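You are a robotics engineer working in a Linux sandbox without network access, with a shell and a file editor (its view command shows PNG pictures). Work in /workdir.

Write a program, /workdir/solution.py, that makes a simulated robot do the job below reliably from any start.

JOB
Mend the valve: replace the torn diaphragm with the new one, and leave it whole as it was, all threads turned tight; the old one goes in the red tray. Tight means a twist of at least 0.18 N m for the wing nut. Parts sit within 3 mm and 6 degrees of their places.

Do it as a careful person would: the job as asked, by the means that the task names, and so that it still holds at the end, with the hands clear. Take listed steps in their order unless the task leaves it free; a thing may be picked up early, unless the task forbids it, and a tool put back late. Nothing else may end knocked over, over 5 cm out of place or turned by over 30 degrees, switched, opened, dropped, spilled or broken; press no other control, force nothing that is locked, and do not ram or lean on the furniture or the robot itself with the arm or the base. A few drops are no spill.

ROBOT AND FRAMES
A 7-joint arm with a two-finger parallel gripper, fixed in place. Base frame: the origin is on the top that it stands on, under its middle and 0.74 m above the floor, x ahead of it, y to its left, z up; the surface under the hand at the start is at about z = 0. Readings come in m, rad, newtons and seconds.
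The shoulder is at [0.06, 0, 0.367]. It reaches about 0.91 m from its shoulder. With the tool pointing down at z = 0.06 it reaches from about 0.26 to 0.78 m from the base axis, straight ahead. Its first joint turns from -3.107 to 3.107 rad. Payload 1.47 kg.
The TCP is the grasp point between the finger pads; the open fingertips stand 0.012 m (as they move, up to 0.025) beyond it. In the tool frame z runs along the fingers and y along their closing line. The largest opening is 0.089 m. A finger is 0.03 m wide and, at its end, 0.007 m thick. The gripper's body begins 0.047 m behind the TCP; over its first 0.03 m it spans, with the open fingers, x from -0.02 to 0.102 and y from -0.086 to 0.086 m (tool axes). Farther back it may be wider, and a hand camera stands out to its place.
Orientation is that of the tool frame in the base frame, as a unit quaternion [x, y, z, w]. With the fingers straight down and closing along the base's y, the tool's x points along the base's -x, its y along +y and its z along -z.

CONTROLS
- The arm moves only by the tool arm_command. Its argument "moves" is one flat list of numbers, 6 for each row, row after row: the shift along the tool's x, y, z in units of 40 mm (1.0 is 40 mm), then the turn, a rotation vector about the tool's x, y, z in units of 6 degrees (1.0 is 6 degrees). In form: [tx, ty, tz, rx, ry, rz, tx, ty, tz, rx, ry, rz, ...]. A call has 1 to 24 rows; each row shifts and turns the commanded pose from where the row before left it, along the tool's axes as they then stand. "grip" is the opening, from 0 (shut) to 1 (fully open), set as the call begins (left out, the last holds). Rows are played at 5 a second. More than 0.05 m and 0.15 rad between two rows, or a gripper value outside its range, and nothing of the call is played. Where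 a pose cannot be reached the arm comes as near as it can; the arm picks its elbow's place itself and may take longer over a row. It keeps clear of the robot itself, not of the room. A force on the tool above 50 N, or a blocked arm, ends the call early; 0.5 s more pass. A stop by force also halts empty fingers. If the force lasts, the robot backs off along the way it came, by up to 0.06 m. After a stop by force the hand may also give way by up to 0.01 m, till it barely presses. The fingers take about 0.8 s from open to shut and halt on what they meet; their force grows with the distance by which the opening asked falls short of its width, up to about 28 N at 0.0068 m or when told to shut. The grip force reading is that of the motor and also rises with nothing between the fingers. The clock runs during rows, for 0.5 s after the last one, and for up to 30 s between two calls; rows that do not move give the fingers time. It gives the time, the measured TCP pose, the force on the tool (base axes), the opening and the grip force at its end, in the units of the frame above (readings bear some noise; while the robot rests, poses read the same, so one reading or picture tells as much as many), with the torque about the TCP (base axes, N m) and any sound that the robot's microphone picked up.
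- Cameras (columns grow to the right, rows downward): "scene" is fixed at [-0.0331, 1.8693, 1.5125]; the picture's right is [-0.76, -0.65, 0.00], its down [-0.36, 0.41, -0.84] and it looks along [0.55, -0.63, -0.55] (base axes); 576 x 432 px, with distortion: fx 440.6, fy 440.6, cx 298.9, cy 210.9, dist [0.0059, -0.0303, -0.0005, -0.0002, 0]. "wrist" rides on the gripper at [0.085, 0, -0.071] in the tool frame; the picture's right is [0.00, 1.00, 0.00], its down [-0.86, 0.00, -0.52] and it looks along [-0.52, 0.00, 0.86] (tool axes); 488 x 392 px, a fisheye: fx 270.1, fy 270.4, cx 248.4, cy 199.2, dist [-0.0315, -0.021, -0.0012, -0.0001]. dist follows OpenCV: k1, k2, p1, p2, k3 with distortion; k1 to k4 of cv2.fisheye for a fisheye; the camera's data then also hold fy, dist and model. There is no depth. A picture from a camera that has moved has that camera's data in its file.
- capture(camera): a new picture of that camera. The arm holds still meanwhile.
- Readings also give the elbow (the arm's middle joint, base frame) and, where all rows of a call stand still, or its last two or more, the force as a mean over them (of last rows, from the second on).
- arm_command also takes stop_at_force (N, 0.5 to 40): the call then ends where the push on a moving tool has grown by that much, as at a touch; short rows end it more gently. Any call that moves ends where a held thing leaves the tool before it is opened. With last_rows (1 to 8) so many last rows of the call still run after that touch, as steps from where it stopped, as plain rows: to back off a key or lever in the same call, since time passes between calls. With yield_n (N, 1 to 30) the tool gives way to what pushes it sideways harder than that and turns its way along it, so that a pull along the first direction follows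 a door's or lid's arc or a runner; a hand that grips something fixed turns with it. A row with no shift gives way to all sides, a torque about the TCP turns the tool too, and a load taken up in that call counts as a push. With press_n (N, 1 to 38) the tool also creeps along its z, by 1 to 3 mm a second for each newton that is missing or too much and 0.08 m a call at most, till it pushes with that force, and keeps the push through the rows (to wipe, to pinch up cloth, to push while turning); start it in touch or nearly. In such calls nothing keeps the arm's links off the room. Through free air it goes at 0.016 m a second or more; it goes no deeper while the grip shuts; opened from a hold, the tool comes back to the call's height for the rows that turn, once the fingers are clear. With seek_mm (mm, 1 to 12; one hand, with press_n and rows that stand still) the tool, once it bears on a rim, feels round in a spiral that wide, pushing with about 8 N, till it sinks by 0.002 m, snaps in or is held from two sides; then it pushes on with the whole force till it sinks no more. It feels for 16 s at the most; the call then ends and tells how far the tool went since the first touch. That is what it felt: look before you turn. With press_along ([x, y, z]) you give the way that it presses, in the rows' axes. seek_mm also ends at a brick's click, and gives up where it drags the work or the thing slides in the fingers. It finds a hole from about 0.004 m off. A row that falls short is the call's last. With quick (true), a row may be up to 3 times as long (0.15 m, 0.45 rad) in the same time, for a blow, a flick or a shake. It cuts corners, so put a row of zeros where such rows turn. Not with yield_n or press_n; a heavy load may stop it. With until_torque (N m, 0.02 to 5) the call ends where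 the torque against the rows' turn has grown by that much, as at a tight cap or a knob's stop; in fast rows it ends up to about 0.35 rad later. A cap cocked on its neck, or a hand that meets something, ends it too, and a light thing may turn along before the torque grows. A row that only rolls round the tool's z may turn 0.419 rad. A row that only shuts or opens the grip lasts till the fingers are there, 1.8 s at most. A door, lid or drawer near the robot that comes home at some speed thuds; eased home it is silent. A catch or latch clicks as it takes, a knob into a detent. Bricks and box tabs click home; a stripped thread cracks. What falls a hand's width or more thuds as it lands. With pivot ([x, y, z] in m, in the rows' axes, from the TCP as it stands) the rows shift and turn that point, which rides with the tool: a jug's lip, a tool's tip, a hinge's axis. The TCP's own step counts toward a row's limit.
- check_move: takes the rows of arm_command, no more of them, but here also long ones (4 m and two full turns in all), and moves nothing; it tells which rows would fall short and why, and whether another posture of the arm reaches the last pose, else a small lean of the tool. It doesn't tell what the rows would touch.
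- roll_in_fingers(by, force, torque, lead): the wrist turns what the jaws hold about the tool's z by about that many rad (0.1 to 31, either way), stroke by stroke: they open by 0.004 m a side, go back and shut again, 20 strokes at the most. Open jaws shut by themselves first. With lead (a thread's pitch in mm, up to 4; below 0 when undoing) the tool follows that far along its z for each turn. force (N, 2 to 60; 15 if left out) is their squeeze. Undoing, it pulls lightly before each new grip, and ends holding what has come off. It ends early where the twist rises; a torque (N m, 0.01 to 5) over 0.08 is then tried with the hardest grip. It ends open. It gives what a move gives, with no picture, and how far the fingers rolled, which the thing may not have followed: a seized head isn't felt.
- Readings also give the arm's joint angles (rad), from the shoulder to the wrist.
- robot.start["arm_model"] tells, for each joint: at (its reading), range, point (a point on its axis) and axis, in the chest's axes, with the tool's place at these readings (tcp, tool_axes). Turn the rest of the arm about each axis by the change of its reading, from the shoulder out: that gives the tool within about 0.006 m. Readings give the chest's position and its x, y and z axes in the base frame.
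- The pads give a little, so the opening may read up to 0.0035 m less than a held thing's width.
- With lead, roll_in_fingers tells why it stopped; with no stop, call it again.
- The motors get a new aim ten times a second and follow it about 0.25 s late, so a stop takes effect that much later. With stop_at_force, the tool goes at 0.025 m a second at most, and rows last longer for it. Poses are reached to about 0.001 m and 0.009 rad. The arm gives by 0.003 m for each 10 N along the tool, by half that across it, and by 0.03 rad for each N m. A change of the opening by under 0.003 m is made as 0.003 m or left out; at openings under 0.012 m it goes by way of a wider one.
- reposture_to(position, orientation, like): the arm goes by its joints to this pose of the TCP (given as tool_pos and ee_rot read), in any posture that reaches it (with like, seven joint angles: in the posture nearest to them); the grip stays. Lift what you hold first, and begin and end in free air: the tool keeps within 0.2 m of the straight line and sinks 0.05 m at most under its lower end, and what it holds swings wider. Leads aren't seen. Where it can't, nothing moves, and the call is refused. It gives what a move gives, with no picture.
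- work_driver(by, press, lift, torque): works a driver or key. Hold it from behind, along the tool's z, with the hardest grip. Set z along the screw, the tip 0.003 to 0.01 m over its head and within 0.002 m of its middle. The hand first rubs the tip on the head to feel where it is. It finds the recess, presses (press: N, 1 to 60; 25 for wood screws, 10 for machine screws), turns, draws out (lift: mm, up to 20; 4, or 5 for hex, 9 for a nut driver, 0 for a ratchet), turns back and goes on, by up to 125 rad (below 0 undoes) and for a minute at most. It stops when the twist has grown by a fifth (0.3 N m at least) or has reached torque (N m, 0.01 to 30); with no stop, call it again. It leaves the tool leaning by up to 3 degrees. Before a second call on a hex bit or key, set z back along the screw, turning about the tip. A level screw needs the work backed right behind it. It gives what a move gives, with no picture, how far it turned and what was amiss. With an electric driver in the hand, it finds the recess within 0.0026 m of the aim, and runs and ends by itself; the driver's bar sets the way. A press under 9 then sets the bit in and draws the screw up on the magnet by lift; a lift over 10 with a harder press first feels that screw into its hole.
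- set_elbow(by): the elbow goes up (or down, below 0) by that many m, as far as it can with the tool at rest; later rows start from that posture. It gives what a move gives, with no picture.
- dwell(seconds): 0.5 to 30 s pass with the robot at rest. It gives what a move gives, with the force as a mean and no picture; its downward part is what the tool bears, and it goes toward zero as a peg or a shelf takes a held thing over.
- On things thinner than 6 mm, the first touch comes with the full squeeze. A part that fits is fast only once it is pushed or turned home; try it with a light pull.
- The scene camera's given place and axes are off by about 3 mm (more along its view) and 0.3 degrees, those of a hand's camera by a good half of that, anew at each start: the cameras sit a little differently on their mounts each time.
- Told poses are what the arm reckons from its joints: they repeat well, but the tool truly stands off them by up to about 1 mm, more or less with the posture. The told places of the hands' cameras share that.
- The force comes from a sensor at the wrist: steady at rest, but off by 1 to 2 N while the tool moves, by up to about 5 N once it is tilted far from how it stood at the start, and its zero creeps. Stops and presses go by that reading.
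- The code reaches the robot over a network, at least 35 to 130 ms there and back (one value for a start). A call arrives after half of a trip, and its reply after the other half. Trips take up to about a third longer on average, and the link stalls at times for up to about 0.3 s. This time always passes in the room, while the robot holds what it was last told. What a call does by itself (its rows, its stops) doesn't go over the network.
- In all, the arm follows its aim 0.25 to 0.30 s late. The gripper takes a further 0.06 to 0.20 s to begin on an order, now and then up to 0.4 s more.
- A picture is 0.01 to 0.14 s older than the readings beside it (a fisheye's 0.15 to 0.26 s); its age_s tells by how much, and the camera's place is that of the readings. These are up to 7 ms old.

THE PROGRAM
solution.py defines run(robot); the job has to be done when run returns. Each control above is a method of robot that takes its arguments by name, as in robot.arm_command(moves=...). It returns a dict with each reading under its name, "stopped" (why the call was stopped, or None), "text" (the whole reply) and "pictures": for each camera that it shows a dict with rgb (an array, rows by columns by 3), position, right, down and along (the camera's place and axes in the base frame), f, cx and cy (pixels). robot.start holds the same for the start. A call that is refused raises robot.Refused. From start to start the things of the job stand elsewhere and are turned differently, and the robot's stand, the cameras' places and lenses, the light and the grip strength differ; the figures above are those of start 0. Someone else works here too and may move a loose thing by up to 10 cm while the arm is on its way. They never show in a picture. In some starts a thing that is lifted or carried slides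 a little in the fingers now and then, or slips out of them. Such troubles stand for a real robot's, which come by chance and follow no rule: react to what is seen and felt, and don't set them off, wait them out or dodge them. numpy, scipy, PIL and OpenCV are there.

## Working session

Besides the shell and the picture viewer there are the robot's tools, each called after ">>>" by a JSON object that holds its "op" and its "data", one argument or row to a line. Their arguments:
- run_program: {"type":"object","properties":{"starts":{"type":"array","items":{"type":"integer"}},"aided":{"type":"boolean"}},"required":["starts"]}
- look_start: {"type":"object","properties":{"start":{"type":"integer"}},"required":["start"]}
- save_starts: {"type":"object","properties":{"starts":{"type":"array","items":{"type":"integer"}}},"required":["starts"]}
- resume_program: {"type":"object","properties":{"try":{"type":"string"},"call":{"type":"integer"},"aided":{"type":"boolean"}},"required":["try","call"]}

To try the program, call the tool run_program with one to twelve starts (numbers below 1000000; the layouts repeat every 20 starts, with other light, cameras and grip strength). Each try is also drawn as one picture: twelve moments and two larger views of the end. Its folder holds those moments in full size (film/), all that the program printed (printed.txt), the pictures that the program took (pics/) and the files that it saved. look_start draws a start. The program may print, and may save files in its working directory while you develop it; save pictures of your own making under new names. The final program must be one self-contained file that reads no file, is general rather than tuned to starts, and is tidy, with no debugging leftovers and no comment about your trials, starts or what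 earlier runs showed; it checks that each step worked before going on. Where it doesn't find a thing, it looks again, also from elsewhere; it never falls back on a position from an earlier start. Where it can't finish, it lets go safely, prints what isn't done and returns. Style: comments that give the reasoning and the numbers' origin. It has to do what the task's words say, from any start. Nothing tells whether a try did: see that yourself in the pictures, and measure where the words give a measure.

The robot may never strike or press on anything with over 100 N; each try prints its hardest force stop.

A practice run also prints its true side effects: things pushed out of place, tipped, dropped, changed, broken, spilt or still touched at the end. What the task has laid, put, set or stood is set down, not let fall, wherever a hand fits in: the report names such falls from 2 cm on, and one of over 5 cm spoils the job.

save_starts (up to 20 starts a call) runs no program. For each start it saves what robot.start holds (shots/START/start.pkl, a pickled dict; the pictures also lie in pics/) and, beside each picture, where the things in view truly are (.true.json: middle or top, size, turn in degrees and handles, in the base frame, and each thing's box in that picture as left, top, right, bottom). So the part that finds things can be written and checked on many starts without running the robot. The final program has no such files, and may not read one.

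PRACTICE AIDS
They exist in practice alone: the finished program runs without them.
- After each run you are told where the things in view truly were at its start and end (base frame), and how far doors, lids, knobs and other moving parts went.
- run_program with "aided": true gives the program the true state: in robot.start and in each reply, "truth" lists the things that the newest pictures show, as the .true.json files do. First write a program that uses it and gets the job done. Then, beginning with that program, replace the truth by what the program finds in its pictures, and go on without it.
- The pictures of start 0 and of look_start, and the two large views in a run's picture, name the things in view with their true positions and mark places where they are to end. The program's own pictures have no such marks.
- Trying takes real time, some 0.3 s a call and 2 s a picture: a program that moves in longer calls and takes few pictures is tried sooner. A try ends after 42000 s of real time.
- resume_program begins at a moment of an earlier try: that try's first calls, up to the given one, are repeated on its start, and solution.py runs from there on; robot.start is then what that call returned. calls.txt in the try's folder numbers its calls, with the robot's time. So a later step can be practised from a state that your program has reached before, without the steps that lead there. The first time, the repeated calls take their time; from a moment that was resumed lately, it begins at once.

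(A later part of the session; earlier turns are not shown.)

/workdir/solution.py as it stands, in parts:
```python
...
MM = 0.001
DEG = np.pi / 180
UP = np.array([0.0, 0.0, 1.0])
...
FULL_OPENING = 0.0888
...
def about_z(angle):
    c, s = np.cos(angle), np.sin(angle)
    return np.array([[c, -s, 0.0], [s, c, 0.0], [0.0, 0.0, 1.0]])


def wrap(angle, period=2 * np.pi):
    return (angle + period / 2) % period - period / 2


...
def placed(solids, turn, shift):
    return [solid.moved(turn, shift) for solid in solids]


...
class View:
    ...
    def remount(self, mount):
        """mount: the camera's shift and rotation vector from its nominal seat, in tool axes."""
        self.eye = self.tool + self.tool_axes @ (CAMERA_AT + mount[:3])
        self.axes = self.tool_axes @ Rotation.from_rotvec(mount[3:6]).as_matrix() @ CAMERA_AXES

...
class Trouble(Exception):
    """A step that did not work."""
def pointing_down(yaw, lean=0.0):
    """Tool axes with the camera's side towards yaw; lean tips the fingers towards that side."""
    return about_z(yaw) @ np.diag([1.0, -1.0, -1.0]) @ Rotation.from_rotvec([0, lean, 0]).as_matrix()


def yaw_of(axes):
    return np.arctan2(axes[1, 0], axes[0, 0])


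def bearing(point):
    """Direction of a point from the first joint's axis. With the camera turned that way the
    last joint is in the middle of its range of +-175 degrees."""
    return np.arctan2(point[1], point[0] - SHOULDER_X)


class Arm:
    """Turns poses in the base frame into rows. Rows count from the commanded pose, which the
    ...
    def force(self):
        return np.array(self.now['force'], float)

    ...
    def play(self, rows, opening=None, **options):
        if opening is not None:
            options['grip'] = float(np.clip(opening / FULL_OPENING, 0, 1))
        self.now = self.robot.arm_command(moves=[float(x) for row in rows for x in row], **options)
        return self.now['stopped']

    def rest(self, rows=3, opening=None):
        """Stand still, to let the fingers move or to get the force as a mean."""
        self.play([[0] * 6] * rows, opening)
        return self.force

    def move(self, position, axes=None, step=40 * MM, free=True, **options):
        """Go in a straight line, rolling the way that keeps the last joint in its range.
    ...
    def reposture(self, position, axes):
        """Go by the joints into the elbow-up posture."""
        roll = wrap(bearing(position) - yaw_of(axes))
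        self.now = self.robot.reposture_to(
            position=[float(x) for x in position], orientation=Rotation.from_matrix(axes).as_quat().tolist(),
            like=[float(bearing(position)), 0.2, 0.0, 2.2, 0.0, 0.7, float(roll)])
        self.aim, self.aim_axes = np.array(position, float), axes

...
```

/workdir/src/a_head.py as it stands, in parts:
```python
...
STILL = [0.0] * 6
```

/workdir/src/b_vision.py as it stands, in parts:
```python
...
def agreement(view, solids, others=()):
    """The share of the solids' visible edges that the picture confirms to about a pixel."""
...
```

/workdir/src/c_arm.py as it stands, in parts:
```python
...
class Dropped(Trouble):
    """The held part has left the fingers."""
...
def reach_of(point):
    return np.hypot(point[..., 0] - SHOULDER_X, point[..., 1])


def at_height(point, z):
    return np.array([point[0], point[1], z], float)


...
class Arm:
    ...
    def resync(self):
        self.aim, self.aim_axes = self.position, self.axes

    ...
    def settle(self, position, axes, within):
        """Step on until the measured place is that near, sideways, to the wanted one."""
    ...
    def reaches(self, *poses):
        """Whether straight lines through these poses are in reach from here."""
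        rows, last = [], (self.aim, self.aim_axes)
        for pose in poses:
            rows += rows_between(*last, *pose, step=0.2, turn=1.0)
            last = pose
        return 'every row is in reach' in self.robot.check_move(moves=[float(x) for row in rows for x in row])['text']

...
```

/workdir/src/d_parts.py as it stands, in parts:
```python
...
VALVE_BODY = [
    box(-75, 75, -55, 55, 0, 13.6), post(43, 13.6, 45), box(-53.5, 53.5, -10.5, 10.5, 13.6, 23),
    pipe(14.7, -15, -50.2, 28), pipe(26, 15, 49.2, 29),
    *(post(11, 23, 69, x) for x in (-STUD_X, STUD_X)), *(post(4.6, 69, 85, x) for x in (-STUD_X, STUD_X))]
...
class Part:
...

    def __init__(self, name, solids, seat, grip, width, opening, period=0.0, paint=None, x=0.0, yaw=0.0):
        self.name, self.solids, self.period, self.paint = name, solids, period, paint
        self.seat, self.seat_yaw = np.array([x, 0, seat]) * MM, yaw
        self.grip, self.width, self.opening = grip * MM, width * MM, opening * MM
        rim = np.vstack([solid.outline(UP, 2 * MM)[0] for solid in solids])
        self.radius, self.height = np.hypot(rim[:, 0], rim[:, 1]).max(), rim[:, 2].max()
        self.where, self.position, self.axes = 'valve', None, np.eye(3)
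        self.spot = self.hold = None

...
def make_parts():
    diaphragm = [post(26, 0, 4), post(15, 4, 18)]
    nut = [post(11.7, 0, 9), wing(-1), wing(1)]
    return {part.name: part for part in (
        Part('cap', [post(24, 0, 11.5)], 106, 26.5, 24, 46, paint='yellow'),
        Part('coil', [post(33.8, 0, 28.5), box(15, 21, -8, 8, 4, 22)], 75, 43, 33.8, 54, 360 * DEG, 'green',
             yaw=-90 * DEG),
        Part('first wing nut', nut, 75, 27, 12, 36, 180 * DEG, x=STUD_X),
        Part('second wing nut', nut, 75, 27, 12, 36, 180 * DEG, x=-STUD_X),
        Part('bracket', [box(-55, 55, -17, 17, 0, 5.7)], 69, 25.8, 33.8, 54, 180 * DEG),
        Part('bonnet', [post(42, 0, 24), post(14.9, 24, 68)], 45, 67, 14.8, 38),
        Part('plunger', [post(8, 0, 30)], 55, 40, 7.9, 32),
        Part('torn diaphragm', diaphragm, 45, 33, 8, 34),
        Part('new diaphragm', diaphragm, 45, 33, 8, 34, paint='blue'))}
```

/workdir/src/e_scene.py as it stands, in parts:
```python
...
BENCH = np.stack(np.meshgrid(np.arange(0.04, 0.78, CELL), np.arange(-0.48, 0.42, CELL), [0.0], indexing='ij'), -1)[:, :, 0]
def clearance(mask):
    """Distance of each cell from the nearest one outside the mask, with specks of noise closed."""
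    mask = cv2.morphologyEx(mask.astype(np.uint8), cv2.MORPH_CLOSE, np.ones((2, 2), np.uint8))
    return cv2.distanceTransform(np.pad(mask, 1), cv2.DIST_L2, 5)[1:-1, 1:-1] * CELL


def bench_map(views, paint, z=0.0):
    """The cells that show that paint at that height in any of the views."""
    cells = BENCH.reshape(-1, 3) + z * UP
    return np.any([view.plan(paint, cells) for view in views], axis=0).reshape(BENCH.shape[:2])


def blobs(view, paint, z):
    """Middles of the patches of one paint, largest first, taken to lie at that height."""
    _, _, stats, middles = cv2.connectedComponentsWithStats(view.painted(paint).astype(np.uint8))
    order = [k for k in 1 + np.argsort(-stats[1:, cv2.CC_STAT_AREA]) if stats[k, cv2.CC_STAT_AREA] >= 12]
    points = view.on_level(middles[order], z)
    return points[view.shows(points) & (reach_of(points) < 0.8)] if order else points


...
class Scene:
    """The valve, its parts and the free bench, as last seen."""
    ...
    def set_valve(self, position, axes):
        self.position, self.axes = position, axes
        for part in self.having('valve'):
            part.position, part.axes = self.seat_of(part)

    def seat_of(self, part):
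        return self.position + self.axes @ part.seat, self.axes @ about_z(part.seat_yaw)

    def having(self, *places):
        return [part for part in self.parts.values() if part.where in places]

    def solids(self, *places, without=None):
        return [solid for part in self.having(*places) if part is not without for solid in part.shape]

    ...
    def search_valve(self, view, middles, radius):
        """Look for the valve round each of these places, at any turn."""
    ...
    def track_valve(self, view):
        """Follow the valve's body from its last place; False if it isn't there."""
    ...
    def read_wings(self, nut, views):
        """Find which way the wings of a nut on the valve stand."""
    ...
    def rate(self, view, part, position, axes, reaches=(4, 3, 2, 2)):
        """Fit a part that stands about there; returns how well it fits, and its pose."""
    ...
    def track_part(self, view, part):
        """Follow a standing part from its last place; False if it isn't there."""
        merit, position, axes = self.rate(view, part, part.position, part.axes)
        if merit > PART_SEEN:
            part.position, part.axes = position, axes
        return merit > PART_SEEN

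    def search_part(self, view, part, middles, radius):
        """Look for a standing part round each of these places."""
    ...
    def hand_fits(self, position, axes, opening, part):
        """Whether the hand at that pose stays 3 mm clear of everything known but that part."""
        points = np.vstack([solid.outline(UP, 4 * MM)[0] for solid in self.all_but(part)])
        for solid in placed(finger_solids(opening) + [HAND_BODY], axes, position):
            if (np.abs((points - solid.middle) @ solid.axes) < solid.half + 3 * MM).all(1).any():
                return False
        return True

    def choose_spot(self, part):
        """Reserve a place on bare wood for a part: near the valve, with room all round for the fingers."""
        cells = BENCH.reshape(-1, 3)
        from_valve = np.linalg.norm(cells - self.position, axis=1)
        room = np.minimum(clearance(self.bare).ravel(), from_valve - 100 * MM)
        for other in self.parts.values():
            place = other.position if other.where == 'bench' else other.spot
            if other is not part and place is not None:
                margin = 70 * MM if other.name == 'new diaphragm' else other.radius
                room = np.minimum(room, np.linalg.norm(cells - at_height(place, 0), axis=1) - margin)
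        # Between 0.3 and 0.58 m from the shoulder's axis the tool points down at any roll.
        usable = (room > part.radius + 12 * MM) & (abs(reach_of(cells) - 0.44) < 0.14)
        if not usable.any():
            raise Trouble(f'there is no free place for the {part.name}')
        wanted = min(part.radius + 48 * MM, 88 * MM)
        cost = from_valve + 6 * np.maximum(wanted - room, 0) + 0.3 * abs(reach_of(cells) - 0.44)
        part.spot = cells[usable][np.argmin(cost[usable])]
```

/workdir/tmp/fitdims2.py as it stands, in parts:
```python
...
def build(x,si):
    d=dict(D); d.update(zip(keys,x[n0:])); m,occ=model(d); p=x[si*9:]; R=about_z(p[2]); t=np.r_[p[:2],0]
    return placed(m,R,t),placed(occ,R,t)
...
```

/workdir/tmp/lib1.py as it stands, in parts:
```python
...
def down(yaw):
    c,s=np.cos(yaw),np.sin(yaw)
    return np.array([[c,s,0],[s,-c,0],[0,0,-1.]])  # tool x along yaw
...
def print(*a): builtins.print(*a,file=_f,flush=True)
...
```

View /workdir/tmp/a.png

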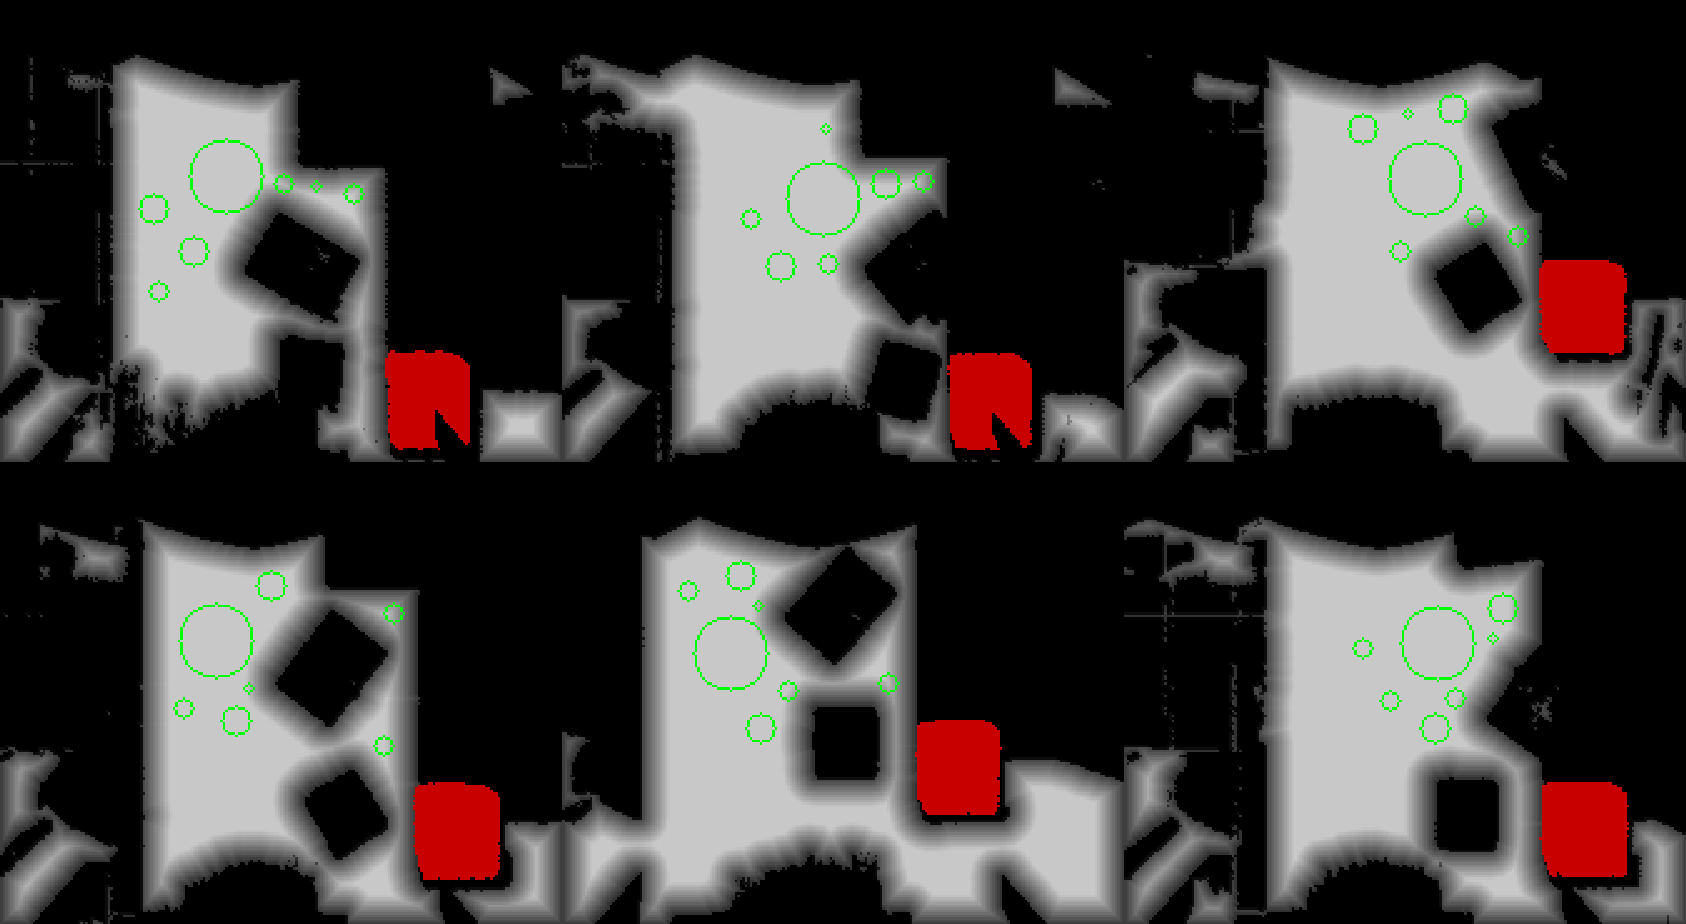

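```bash
cd /workdir && sed -i 's/cost = from_valve + 6 \* np.maximum/cost = from_valve + 14 * np.maximum/' src/e_scene.py && cat > src/f_job.py <<'E'


# --------------------------------------------------------------------------
# Looking and handling
# --------------------------------------------------------------------------

SURVEY_SPOTS = [(0.47, -0.08), (0.47, 0.10), (0.40, -0.20), (0.58, -0.08), (0.38, 0.05), (0.56, -0.24)]
SURVEY_HEIGHT = 0.34
HOVER = 42 * MM
PITCH = 0.8 * MM


def held_pose(part, position, axes):
    """The tool pose that brings a held part to that pose."""
    tool_axes = axes @ part.hold[1].T
    return position - tool_axes @ part.hold[0], tool_axes


def grip_pose(part, yaw, lean=0.0):
    """The tool pose that grips a standing part. A lean lowers one corner of the 30 mm wide fingertips."""
    axes = pointing_down(yaw, lean)
    tips = part.position + UP * (part.grip - 25 * MM + max(0.0, 15 * MM * abs(np.sin(lean)) - 2 * MM))
    return tips - 25 * MM * axes[:, 2], axes


def nearest_first(angles, wanted):
    return sorted(angles, key=lambda angle: abs(wrap(angle - wanted)))


class Handler:
    """Finds, takes, carries and sets down parts."""

    def __init__(self, robot):
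        self.arm, self.scene = Arm(robot), Scene()

    @property
    def held(self):
        return next(iter(self.scene.having('hand')), None)

    def look(self):
        view, part = self.arm.look(), self.held
        if part:
            part.position, part.axes = view.tool + view.tool_axes @ part.hold[0], view.tool_axes @ part.hold[1]
        return view

    def check_hold(self):
        part = self.held
        if part and self.arm.gap < part.width - max(3 * MM, 0.3 * part.width):
            part.where = 'lost'
            part.position = self.arm.position + self.arm.axes @ part.hold[0]
            raise Dropped(f'the {part.name} slipped out of the fingers')

    def go(self, position, axes=None, **options):
        """A move through free air. Pictures are up to 0.26 s old, so it ends with rows of rest."""
        stopped = self.arm.move(position, axes, **options)
        self.check_hold()
        if stopped or np.linalg.norm(self.arm.position - position) > 6 * MM:
            raise Trouble(f'a move fell short ({stopped})')

    def travel(self, position, axes, **options):
        """Go up, across above everything that stands on the bench, and down."""
        arm, part = self.arm, self.held
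        level = self.scene.top + 12 * MM + max(part.grip if part else 0.0, 30 * MM)
        if np.linalg.norm((arm.aim - position)[:2]) < 4 * MM and np.abs(axes - arm.aim_axes).max() < 0.1:
            level = 0.0
        if arm.aim[2] < level - 2 * MM:
            self.go(at_height(arm.aim, level))
        if position[2] < level - 2 * MM:
            self.go(at_height(position, level), axes)
        self.go(position, axes, after=1, **options)

    def lower(self, position, force=3.0, step=1.5 * MM):
        """Go down till something is touched; returns whether it was. The stop comes 0.25 s late,
        so at 1.5 mm a row the push grows by about 6 N more."""
        stopped = self.arm.move(position, step=step, free=False, stop_at_force=force)
        self.check_hold()
        return bool(stopped)

    def look_down_on(self, point, height, yaw=None):
        """A picture with that point in its middle. The camera looks back at 31 degrees."""
        point = np.array(point, float)
        yaw = bearing(point) if yaw is None else yaw
        ahead = 0.6 * (height + 0.071 - point[2]) - 0.085
        position = at_height(point + about_z(yaw)[:, 0] * min(ahead, 0.04), height)
        position += about_z(bearing(position))[:, 0] * (np.clip(reach_of(position), 0.27, 0.6) - reach_of(position))
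        self.travel(position, pointing_down(yaw))
        return self.look()

    # ---- the valve

    def survey(self):
        """Find the valve, calibrate the camera on it, and share out the bare bench."""
        arm, scene = self.arm, self.scene
        self.go(at_height(arm.aim, max(arm.aim[2], SURVEY_HEIGHT)), opening=FULL_OPENING)
        arm.reposture(at_height(SURVEY_SPOTS[0], SURVEY_HEIGHT), pointing_down(0))
        views = []
        for spot in SURVEY_SPOTS:
            self.go(at_height(spot, SURVEY_HEIGHT), pointing_down(0), after=1)
            views.append(self.look())
            if scene.position is None:
                scene.search_valve(views[-1], blobs(views[-1], 'yellow', 114 * MM)[:2], 0)
            if scene.position is not None and len(views) > 1:
                break
        else:
            raise Trouble('the valve is not to be seen')
        self.calibrate()
        for view in views:
            view.remount(arm.mount)
        scene.bare = bench_map(views, 'wood')
        self.red = bench_map(views, 'red', 12 * MM)
        self.find_new_diaphragm(views)
        for part in sorted(scene.having('valve'), key=lambda part: -part.radius):
            if part.name != 'torn diaphragm':
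                scene.choose_spot(part)

    def calibrate(self):
        """Views from four sides show how the camera sits; two from farther back pin its roll."""
        arm, scene = self.arm, self.scene
        for _ in range(3):
            views, middle = [], scene.position
            for roll, back, height in ((-90, 60, 200), (-135, 10, 160), (-45, 10, 160), (45, 10, 160),
                                       (135, 10, 160), (90, 60, 200)):
                yaw = bearing(middle) + roll * DEG
                self.go(at_height(middle - back * MM * about_z(yaw)[:, 0], height * MM), pointing_down(yaw), after=2)
                views.append(self.look())
            if scene.calibrate(views, arm.mount):
                for nut in scene.having('valve'):
                    if 'nut' in nut.name:
                        scene.read_wings(nut, views)
                return
            arm.mount[:] = 0
            self.find_valve()
        raise Trouble('the views of the valve do not agree')

    def find_valve(self):
        """Look for the valve anew, as it may have been moved by up to 0.1 m."""
        middle = self.scene.position
        for roll in (0, 90, -90):
            view = self.look_down_on(middle, 0.26, bearing(middle) + roll * DEG)
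            if self.scene.search_valve(view, [middle], 0.11):
                return
        raise Trouble('the valve is not to be seen')

    def hover_at_valve(self, pose_of):
        """Go to a pose that depends on the valve's, and see the valve from there."""
        for _ in range(4):
            position, axes = pose_of()
            self.travel(position, axes)
            view = self.look()
            if not self.scene.track_valve(view):
                self.find_valve()
            elif np.linalg.norm(pose_of()[0] - position) < 5 * MM:
                return view
        raise Trouble('the valve does not stay in sight')

    # ---- loose parts

    def find_new_diaphragm(self, views):
        part = self.scene.parts['new diaphragm']
        return any(self.scene.search_part(view, part, [at_height(p, 4 * MM) for p in blobs(view, 'blue', 15 * MM)[:12]], 0)
                   for view in views)

    def find_part(self, part):
        """Look for a part round its last place."""
        middle = at_height(part.position, 4 * MM if 'diaphragm' in part.name else 0.0)
        part.where = 'lost'
        for roll in (0, 70, -70):
            view = self.look_down_on(middle, 0.19, bearing(middle) + roll * DEG)
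            if self.scene.search_part(view, part, [middle], 0.11):
                return
        raise Trouble(f'the {part.name} is not to be seen')

    def plan_grip(self, part):
        """Roll and lean with which the hand reaches a standing part and touches nothing else."""
        ahead = bearing(part.position)
        if part.period:
            yaws = [yaw_of(part.axes), yaw_of(part.axes) + np.pi]
        else:
            yaws = ahead + np.arange(-150, 151, 15) * DEG
        yaws = nearest_first(yaws, ahead if part.yaw is None else part.yaw)
        near = reach_of(part.position) < 0.27
        for lean in np.array([0, -15, -22, -30] if near else [0]) * DEG:
            for yaw in yaws:
                position, axes = grip_pose(part, yaw, lean)
                if abs(wrap(yaw - ahead)) > (100 if near else 168) * DEG:
                    continue
                if not self.scene.hand_fits(position, axes, part.opening, part):
                    continue
                if not near or self.arm.reaches((at_height(position, 0.15), axes), (position, axes)):
                    return yaw, lean
        raise Trouble(f'the hand cannot get at the {part.name}')

    def close_on(self, part):
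        """Shut the fingers; returns whether they hold the part. They centre it between them."""
        arm = self.arm
        arm.rest(5, 0.0)
        if abs(arm.gap - part.width) > (3.5 if 'diaphragm' in part.name else 1.5) * MM:
            arm.rest(3, part.opening)
            return False
        offset, turn = arm.axes.T @ (part.position - arm.position), arm.axes.T @ part.axes
        if part.name == 'bracket':
            turn = about_z(-wrap(yaw_of(turn), np.pi)) @ turn
        part.where, part.hold = 'hand', (offset * [1, 0, 1], turn)
        return True

    def take_from_bench(self, part):
        arm, scene = self.arm, self.scene
        for _ in range(6):
            if part.where == 'lost':
                self.find_part(part)
            yaw, lean = self.plan_grip(part)
            position, axes = grip_pose(part, yaw, lean)
            self.travel(position + HOVER * UP, axes, opening=part.opening)
            if not scene.track_part(self.look(), part):
                part.where = 'lost'
                continue
            if np.linalg.norm(grip_pose(part, yaw, lean)[0] - position) > 6 * MM:
                continue
            if part.period:
                yaw += wrap(yaw_of(part.axes) - yaw, np.pi)
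            position, axes = grip_pose(part, yaw, lean)
            self.go(position + (part.height + 27 * MM - part.grip) * UP, axes)
            if self.lower(position, 4.0, 2.5 * MM):
                self.go(arm.position + HOVER * UP)
                continue
            arm.settle(position, axes, 0.6 * MM)
            self.dev('at grip', part)
            if self.close_on(part):
                return
            self.go(arm.position + HOVER * UP)
        raise Trouble(f'the {part.name} could not be picked up')

    def valve_yaw(self, part):
        """The hand's roll over a part's seat: the coil, nuts and bracket set it, and the round
        parts are taken from the side, where both studs are in view."""
        along = yaw_of(self.scene.seat_of(part)[1]) if part.period else yaw_of(self.scene.axes) + np.pi / 2
        return nearest_first([along, along + np.pi], bearing(self.scene.position))[0]

    def take_from_valve(self, part):
        arm = self.arm
        for _ in range(4):
            def above():
                position, axes = grip_pose(part, self.valve_yaw(part))
                return position + HOVER * UP, axes
            self.travel(*above(), opening=part.opening)
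            self.hover_at_valve(above)
            position, axes = grip_pose(part, self.valve_yaw(part))
            self.go(position + (part.height + 27 * MM - part.grip) * UP, axes)
            if not self.lower(position, 4.0, 2.5 * MM):
                arm.settle(position, axes, 0.5 * MM)
                if self.close_on(part):
                    return
            self.go(arm.position + HOVER * UP)
        raise Trouble(f'the {part.name} could not be gripped')

    def lift_off(self, part):
        """Draw a held part straight up off the valve. The valve is loose and weighs 14.5 N."""
        arm = self.arm
        clear = self.scene.top - part.seat[2] + 4 * MM
        start = arm.position
        self.dev('gripped', part)
        arm.move(start + 6 * MM * UP, step=MM, free=False)
        self.dev('pulled', part)
        self.check_hold()
        self.go(start + max(clear, 12 * MM) * UP, step=4 * MM)
        self.dev('lifted', part)

    def let_go(self, part):
        arm = self.arm
        part.position, part.axes = arm.position + arm.axes @ part.hold[0], arm.axes @ part.hold[1]
        part.axes, part.where = about_z(yaw_of(part.axes)), 'bench'
        arm.rest(4, part.opening)

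    def set_down(self, part, spot, yaws):
        """Stand a held part on that spot, and see it stand there."""
        arm, scene = self.arm, self.scene
        upright = about_z(-yaw_of(part.hold[1].T)) 
        for yaw in yaws:
            position, axes = held_pose(part, spot, about_z(yaw - yaw_of(part.hold[1].T)))
            if abs(wrap(yaw - bearing(spot))) < 160 * DEG and scene.hand_fits(position, axes, part.opening, part):
                break
        else:
            raise Trouble(f'the hand has no room to set the {part.name} down')
        self.travel(position + 12 * MM * UP, axes)
        self.dev('over spot', part)
        if not self.lower(position - 6 * MM * UP):
            raise Trouble(f'nothing is under the {part.name}')
        self.dev('touched', part)
        # The arm gives 0.3 mm a newton.
        arm.move(arm.aim + np.clip(arm.force[2] - 1.0, 0, 8) * 0.3 * MM * UP, free=False)
        self.let_go(part)
        part.position[2], part.yaw = spot[2], yaw
        self.go(arm.position + HOVER * UP, after=1)
        self.dev('released', part)
        if not scene.track_part(self.look(), part):
            part.where = 'lost'

    def park(self, part):
        away = np.arctan2(*(part.spot - self.scene.position)[1::-1])
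        ahead = bearing(part.spot)
        self.set_down(part, part.spot, nearest_first(ahead + np.arange(-150, 151, 15) * DEG, ahead + wrap(away - ahead) / 2))

    def discard(self, part):
        """Stand a part in the red tray, well inside its rim and as far out from the robot as that allows."""
        scene = self.scene
        cells = BENCH.reshape(-1, 3)
        for roll in (0, 40, -40):
            middle = cells[np.argmax(clearance(self.red))]
            view = self.look_down_on(middle, 0.22, roll * DEG)
            room = clearance(bench_map([view], 'red', 12 * MM)).ravel()
            if room.max() > 36 * MM:
                inside = cells[room > min(42 * MM, room.max() - 3 * MM)]
                spot = at_height(inside[np.argmin(np.linalg.norm(inside - scene.position, axis=1))], 4 * MM)
                return self.set_down(part, spot, nearest_first(np.arange(-90, 91, 15) * DEG, 0.0))
        raise Trouble('the red tray is not to be seen')

    # ---- fitting parts on the valve

    def seat_pose(self, part):
        """The tool pose that puts a held part in its seat."""
        position, axes = self.scene.seat_of(part)
        if part.name in ('coil', 'bracket'):
            options = [axes @ about_z(turn) for turn in np.arange(0, 6.2, part.period)]
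        else:
            lean = part.hold[1][2, 2] > -0.99
            yaw = bearing(position) if lean else self.valve_yaw(part)
            options = [about_z(yaw - yaw_of(part.hold[1].T))]
        return min((held_pose(part, position, axes) for axes in options),
                   key=lambda pose: abs(wrap(yaw_of(pose[1]) - bearing(position))))

    def insert(self, part, stop=0.0):
        """Lower a held part into its seat, feeling for the way in where it catches.
        stop is how far above the seat it is meant to come to rest."""
        arm, scene = self.arm, self.scene
        first_touch = part.entry

        def above():
            position, axes = self.seat_pose(part)
            return position + (max(scene.top - part.seat[2], first_touch) + 10 * MM) * UP, axes
        for attempt in range(4):
            self.hover_at_valve(above)
            position, axes = self.seat_pose(part)
            self.go(position + (first_touch + 3 * MM) * UP, axes, step=10 * MM)
            arm.settle(position + (first_touch + 3 * MM) * UP, axes, 0.3 * MM)
            self.dev('aligned %s' % ((arm.position - position) * 1000), part)
            for _ in range(3):
                self.lower(position + (stop - 4 * MM) * UP)
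                high = arm.position[2] - position[2] - stop + arm.force[2] * 0.0
                self.dev('lowered %s' % ((arm.position - position) * 1000), part)
                if high < 2.0 * MM:
                    return
                arm.play([STILL] * 2, press_n=6, seek_mm=3)
                arm.resync()
                self.check_hold()
                self.dev('sought %s %s' % ((arm.position - position) * 1000, arm.now['text'][-300:]), part)
                if arm.position[2] - position[2] - stop < 2.0 * MM:
                    return
        raise Trouble(f'the {part.name} does not go into its place')

    def leave_on_valve(self, part):
        arm = self.arm
        arm.move(arm.aim + np.clip(arm.force[2] - 1.0, 0, 8) * 0.3 * MM * UP, free=False)
        self.let_go(part)
        part.where = 'valve'
        self.scene.set_valve(self.scene.position, self.scene.axes)
        self.go(arm.position + HOVER * UP, after=1)
        self.dev('left', part)

    # ---- wing nuts

    def stroke(self, nut, start, end, rise, **options):
        """With the hub held, roll from one heading to another, counted from the arm's bearing."""
        arm = self.arm
        return arm.move(self.centre + rise * UP, pointing_down(bearing(self.centre) + end), free=False, **options)

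    def regrip(self, nut, heading):
        """Open, roll back round the nut and take its hub again."""
        arm = self.arm
        # A grip beside the stud's axis shows as a side force; the arm gives 0.15 mm a newton.
        self.centre[:2] += np.clip(arm.force[:2] * 0.06 * MM, -0.5 * MM, 0.5 * MM)
        axes = pointing_down(bearing(self.centre) + heading)
        arm.rest(1, nut.opening)
        arm.move(arm.aim, axes, turn=0.4, after=1)
        arm.settle(self.centre, axes, 0.6 * MM)
        arm.rest(4, 0.0)
        if abs(arm.gap - nut.width) > 2 * MM:
            raise Trouble(f'the {nut.name} is not between the fingers')

    def unscrew(self, nut):
        """Half turns anticlockwise, till a light pull lifts the nut."""
        arm = self.arm
        self.centre = grip_pose(nut, 0.0)[0]
        for count in range(1, 25):
            self.centre[2] += PITCH / 2
            self.stroke(nut, None, 90 * DEG, 0.0)
            self.dev('stroke %d %s' % (count, (arm.position - self.centre) * 1000), nut, False)
            if count >= 12:
                before = arm.rest()
                arm.move(arm.position + 2 * MM * UP, free=False, after=3)
                self.dev('pull', nut, False)
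                if arm.force[2] - before[2] > -1.5:
                    arm.move(arm.position + 2 * MM * UP, free=False, after=3)
                    self.dev('pull', nut, False)
                    if arm.force[2] - before[2] > -1.5:
                        return
                arm.move(self.centre, free=False)
            self.regrip(nut, -90 * DEG)
        raise Trouble(f'the {nut.name} does not come off')

    def screw_on(self, nut):
        """Half turns clockwise till the nut seats, then small turns till it is tight."""
        arm = self.arm
        self.centre = arm.position
        for count in range(1, 22):
            self.centre[2] -= PITCH / 2
            stopped = self.stroke(nut, None, -90 * DEG, 0.0, until_torque=0.1)
            self.dev('stroke %d %s' % (count, (arm.position - self.centre) * 1000), nut, False)
            if stopped or arm.twist > 0.1:
                break
            self.regrip(nut, 90 * DEG)
        else:
            raise Trouble(f'the {nut.name} does not run down')
        for _ in range(14):
            arm.rest(4)
            self.dev('tighten', nut, False)
            if arm.twist > 0.235:
                break
            arm.move(arm.aim, about_z(-np.clip((0.25 - arm.twist) / 0.008, 3, 10) * DEG) @ arm.aim_axes, free=False)
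        nut.seat_yaw = yaw_of(arm.axes) + 18 * DEG - yaw_of(self.scene.axes)

    def press_cap(self, cap):
        arm = self.arm
        top = cap.position + (12 * MM + 24.5 * MM) * UP
        self.go(top + 8 * MM * UP, opening=0.0, after=3)
        self.lower(top - 3 * MM * UP)
        self.dev('cap touch', cap, False)
        arm.play([STILL] * 12, press_n=30)
        self.dev('cap press ' + arm.now['text'][-300:], cap, False)
        arm.resync()
        self.go(top + 8 * MM * UP)
        self.lower(top - 3 * MM * UP)
        self.dev('cap touch', cap, False)
        self.go(top + 40 * MM * UP)

    def dev(self, *a):
        pass


def run(robot):
    job = Handler(robot)
    parts = job.scene.parts
    order = ['cap', 'coil', 'first wing nut', 'second wing nut', 'bracket', 'bonnet', 'plunger']
    job.survey()
    for name in order + ['torn diaphragm']:
        part = parts[name]
        job.take_from_valve(part)
        if 'nut' in name:
            job.unscrew(part)
        job.lift_off(part)
        job.discard(part) if 'torn' in name else job.park(part)
    for name in ['new diaphragm'] + order[::-1]:
        part = parts[name]
        job.take_from_bench(part)
        job.insert(part, 5 * MM if 'nut' in name else 1.5 * MM if name == 'cap' else 0.0)
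        if 'nut' in name:
            job.screw_on(part)
        job.leave_on_valve(part)
    job.press_cap(parts['cap'])
E
python3 - <<'E'
s=open('/workdir/src/d_parts.py').read()
s=s.replace("self.spot = self.hold = None","self.spot = self.hold = self.yaw = None")
s=s.replace("def __init__(self, name, solids, seat, grip,","def __init__(self, name, solids, seat, entry, grip,").replace("        self.grip, self.width, self.opening = grip * MM, width * MM, opening * MM","        self.entry, self.grip, self.width, self.opening = entry * MM, grip * MM, width * MM, opening * MM")
s=s.replace("106, 26.5","106, 7, 26.5").replace("75, 43, 33.8","75, 38, 43, 33.8").replace("75, 27, 12","75, 10, 27, 12").replace("69, 25.8","69, 44, 25.8").replace("45, 67,","45, 40, 67,").replace("55, 40, 7.9","55, 8, 40, 7.9").replace("45, 33, 8","45, 5, 33, 8")
open('/workdir/src/d_parts.py','w').write(s)
E
cat > tmp/hooks.py <<'E'


# ---- dev hooks
import pickle, builtins, traceback
_f=open('log.txt','w')
np.set_printoptions(precision=2,suppress=True,linewidth=220)
def log(*a): builtins.print(*a,file=_f,flush=True)
_N=[0,0]; _H=[None]
_look=Arm.look
def _lk(self):
    v=_look(self); _N[0]+=1; _N[1]+=1; h=_H[0]
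    sc=h.scene
    pickle.dump(dict(pic=v.picture,gap=v.gap,truth=self.now.get('truth'),mount=self.mount.copy(),valve=(sc.position,sc.axes),
        where=[f.name for f in traceback.extract_stack()[-6:-1]],
        parts={n:dict(where=p.where,position=p.position,axes=p.axes,hold=p.hold,seat_yaw=p.seat_yaw) for n,p in sc.parts.items()}),open('p%03d.pkl'%_N[0],'wb'))
    return v
Arm.look=_lk
_play=Arm.play
def _pl(self,rows,opening=None,**o):
    r=_play(self,rows,opening,**o); _N[1]+=1
    snd=[v for k,v in self.now.items() if 'sound' in k or 'hear' in k]
    if snd or (r and 'as much as was asked' not in r): log('   !',self.now['time_s'],r,snd)
    return r
Arm.play=_pl
_init=Handler.__init__
def _in(self,robot): _init(self,robot); _H[0]=self
Handler.__init__=_in
_TN={'cap':'coil cap','coil':'solenoid coil','bracket':'clamp bracket','bonnet':'valve bonnet'}
def _truth(self,part):
    nm=_TN.get(part.name,'wing nut' if 'nut' in part.name else part.name)
    ts=[t for t in self.arm.now.get('truth') or [] if nm in t['name']]
    if not ts: return ''
    t=min(ts,key=lambda t:np.linalg.norm(np.array(t['centre'])-part.position))
    c=part.position+part.axes@[0.005*(part.name=='coil'),0,part.height/2]
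    return 'true-est %s tilt %s yaw %.0f'%((np.array(t['centre'])-c)*1000,t['tilt'],np.degrees(wrap(t['yaw']*DEG-yaw_of(part.axes))))
def _dev(self,msg,part,pic=True):
    a=self.arm; l=a.now; tr=''
    if pic and l.get('truth') is not None and msg.split()[0] in PICS: self.look(); tr='p%d '%_N[0]+_truth(self,part)
    log('%6.1f c%d %s: %s | p %s yaw %.0f F %s Mz %s gap %.1f %s'%(l['time_s'],_N[1],part.name,msg,a.position*1000,np.degrees(yaw_of(a.axes)),l['force'],l['moment'][2],l['finger_gap']*1000,tr))
Handler.dev=_dev
PICS=('at','lifted','over','aligned','left')
_tv=Scene.track_valve
def _tv2(self,view):
    p,y=self.position,yaw_of(self.axes); ok=_tv(self,view)
    log('   valve p%d'%_N[0],ok,(self.position-p)[:2]*1000,'%.2f'%np.degrees(wrap(yaw_of(self.axes)-y)),'agree %.2f'%agreement(view,placed(VALVE_BODY,self.axes,self.position),self.solids('valve','bench','hand')))
    return ok
Scene.track_valve=_tv2
_tp=Scene.track_part
def _tp2(self,view,part):
    p,y=part.position,yaw_of(part.axes); m=self.rate(view,part,part.position,part.axes)[0]; ok=_tp(self,view,part)
    log('   part p%d'%_N[0],part.name,ok,(part.position-p)[:2]*1000,'%.1f'%np.degrees(wrap(yaw_of(part.axes)-y)),'merit %.2f'%m,_truth(_H[0],part))
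    return ok
Scene.track_part=_tp2
_run=run
def run(robot):
    try: _run(robot); log('END')
    except Exception: log(traceback.format_exc()); print('FAILED')
E
cat > build.sh <<'E'
#!/bin/bash
cd /workdir
if [ "$1" = final ]; then cat src/*.py > solution.py; else cat src/*.py tmp/hooks.py > solution.py; fi
python3 -c "import ast;ast.parse(open('solution.py').read())"
E
chmod +x build.sh; ./build.sh
```

```text
(no output)
```

>>> {"op": "run_program", "data": {
  "starts": [3],
  "aided": true
}}

```text
start 3: the program ran to its end; ended at 1102 s after 660 calls; force stops 0; side effects: fv cap is still touched; picture: runs/017_start3/film.png
truly, at the start (base frame, m): fill valve body middle [0.449, -0.11, 0.043], turned 142.0 degrees; new diaphragm middle [0.223, -0.134, 0.013], turned -147.0 degrees; valve bonnet middle [0.449, -0.11, 0.079], turned 142.0 degrees; clamp bracket middle [0.449, -0.11, 0.072], turned 142.0 degrees; solenoid coil middle [0.452, -0.106, 0.09], turned 142.0 degrees; wing nut middle [0.483, -0.136, 0.083], turned 142.0 degrees; wing nut middle [0.415, -0.084, 0.083], turned 142.0 degrees; coil cap middle [0.449, -0.11, 0.112], turned 142.0 degrees; scrap top [0.189, -0.311, 0.004], turned 180.0 degrees; white spares tray middle [0.223, -0.134, 0.006], turned -147.0 degrees; red tray middle [0.189, -0.311, 0.013], turned 180.0 degrees; valve leaflet middle [0.462, -0.53, 0.133], turned 176.0 degrees; grey work tray middle [0.696, -0.249, 0.008], turned -179.0 degrees
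truly, at the end (base frame, m): fill valve body middle [0.448, -0.11, 0.043], turned 142.0 degrees; valve bonnet middle [0.449, -0.11, 0.079], turned 143.0 degrees; clamp bracket middle [0.449, -0.111, 0.072], turned 142.0 degrees; solenoid coil middle [0.451, -0.106, 0.09], turned 146.0 degrees; wing nut middle [0.483, -0.136, 0.083], turned 82.0 degrees; wing nut middle [0.414, -0.084, 0.083], turned 78.0 degrees; coil cap middle [0.449, -0.11, 0.112], turned 144.0 degrees; white spares tray middle [0.223, -0.134, 0.006], turned -147.0 degrees; grey work tray middle [0.696, -0.249, 0.008], turned -179.0 degrees; dishwasher sump middle [0.46, -0.04, -0.157], turned 0.0 degrees; red tray middle [0.189, -0.311, 0.013], turned 180.0 degrees; valve leaflet middle [0.462, -0.53, 0.133], turned 176.0 degrees; cream drip tray middle [0.6, -0.38, -0.174], turned 0.0 degrees
FAILED
```

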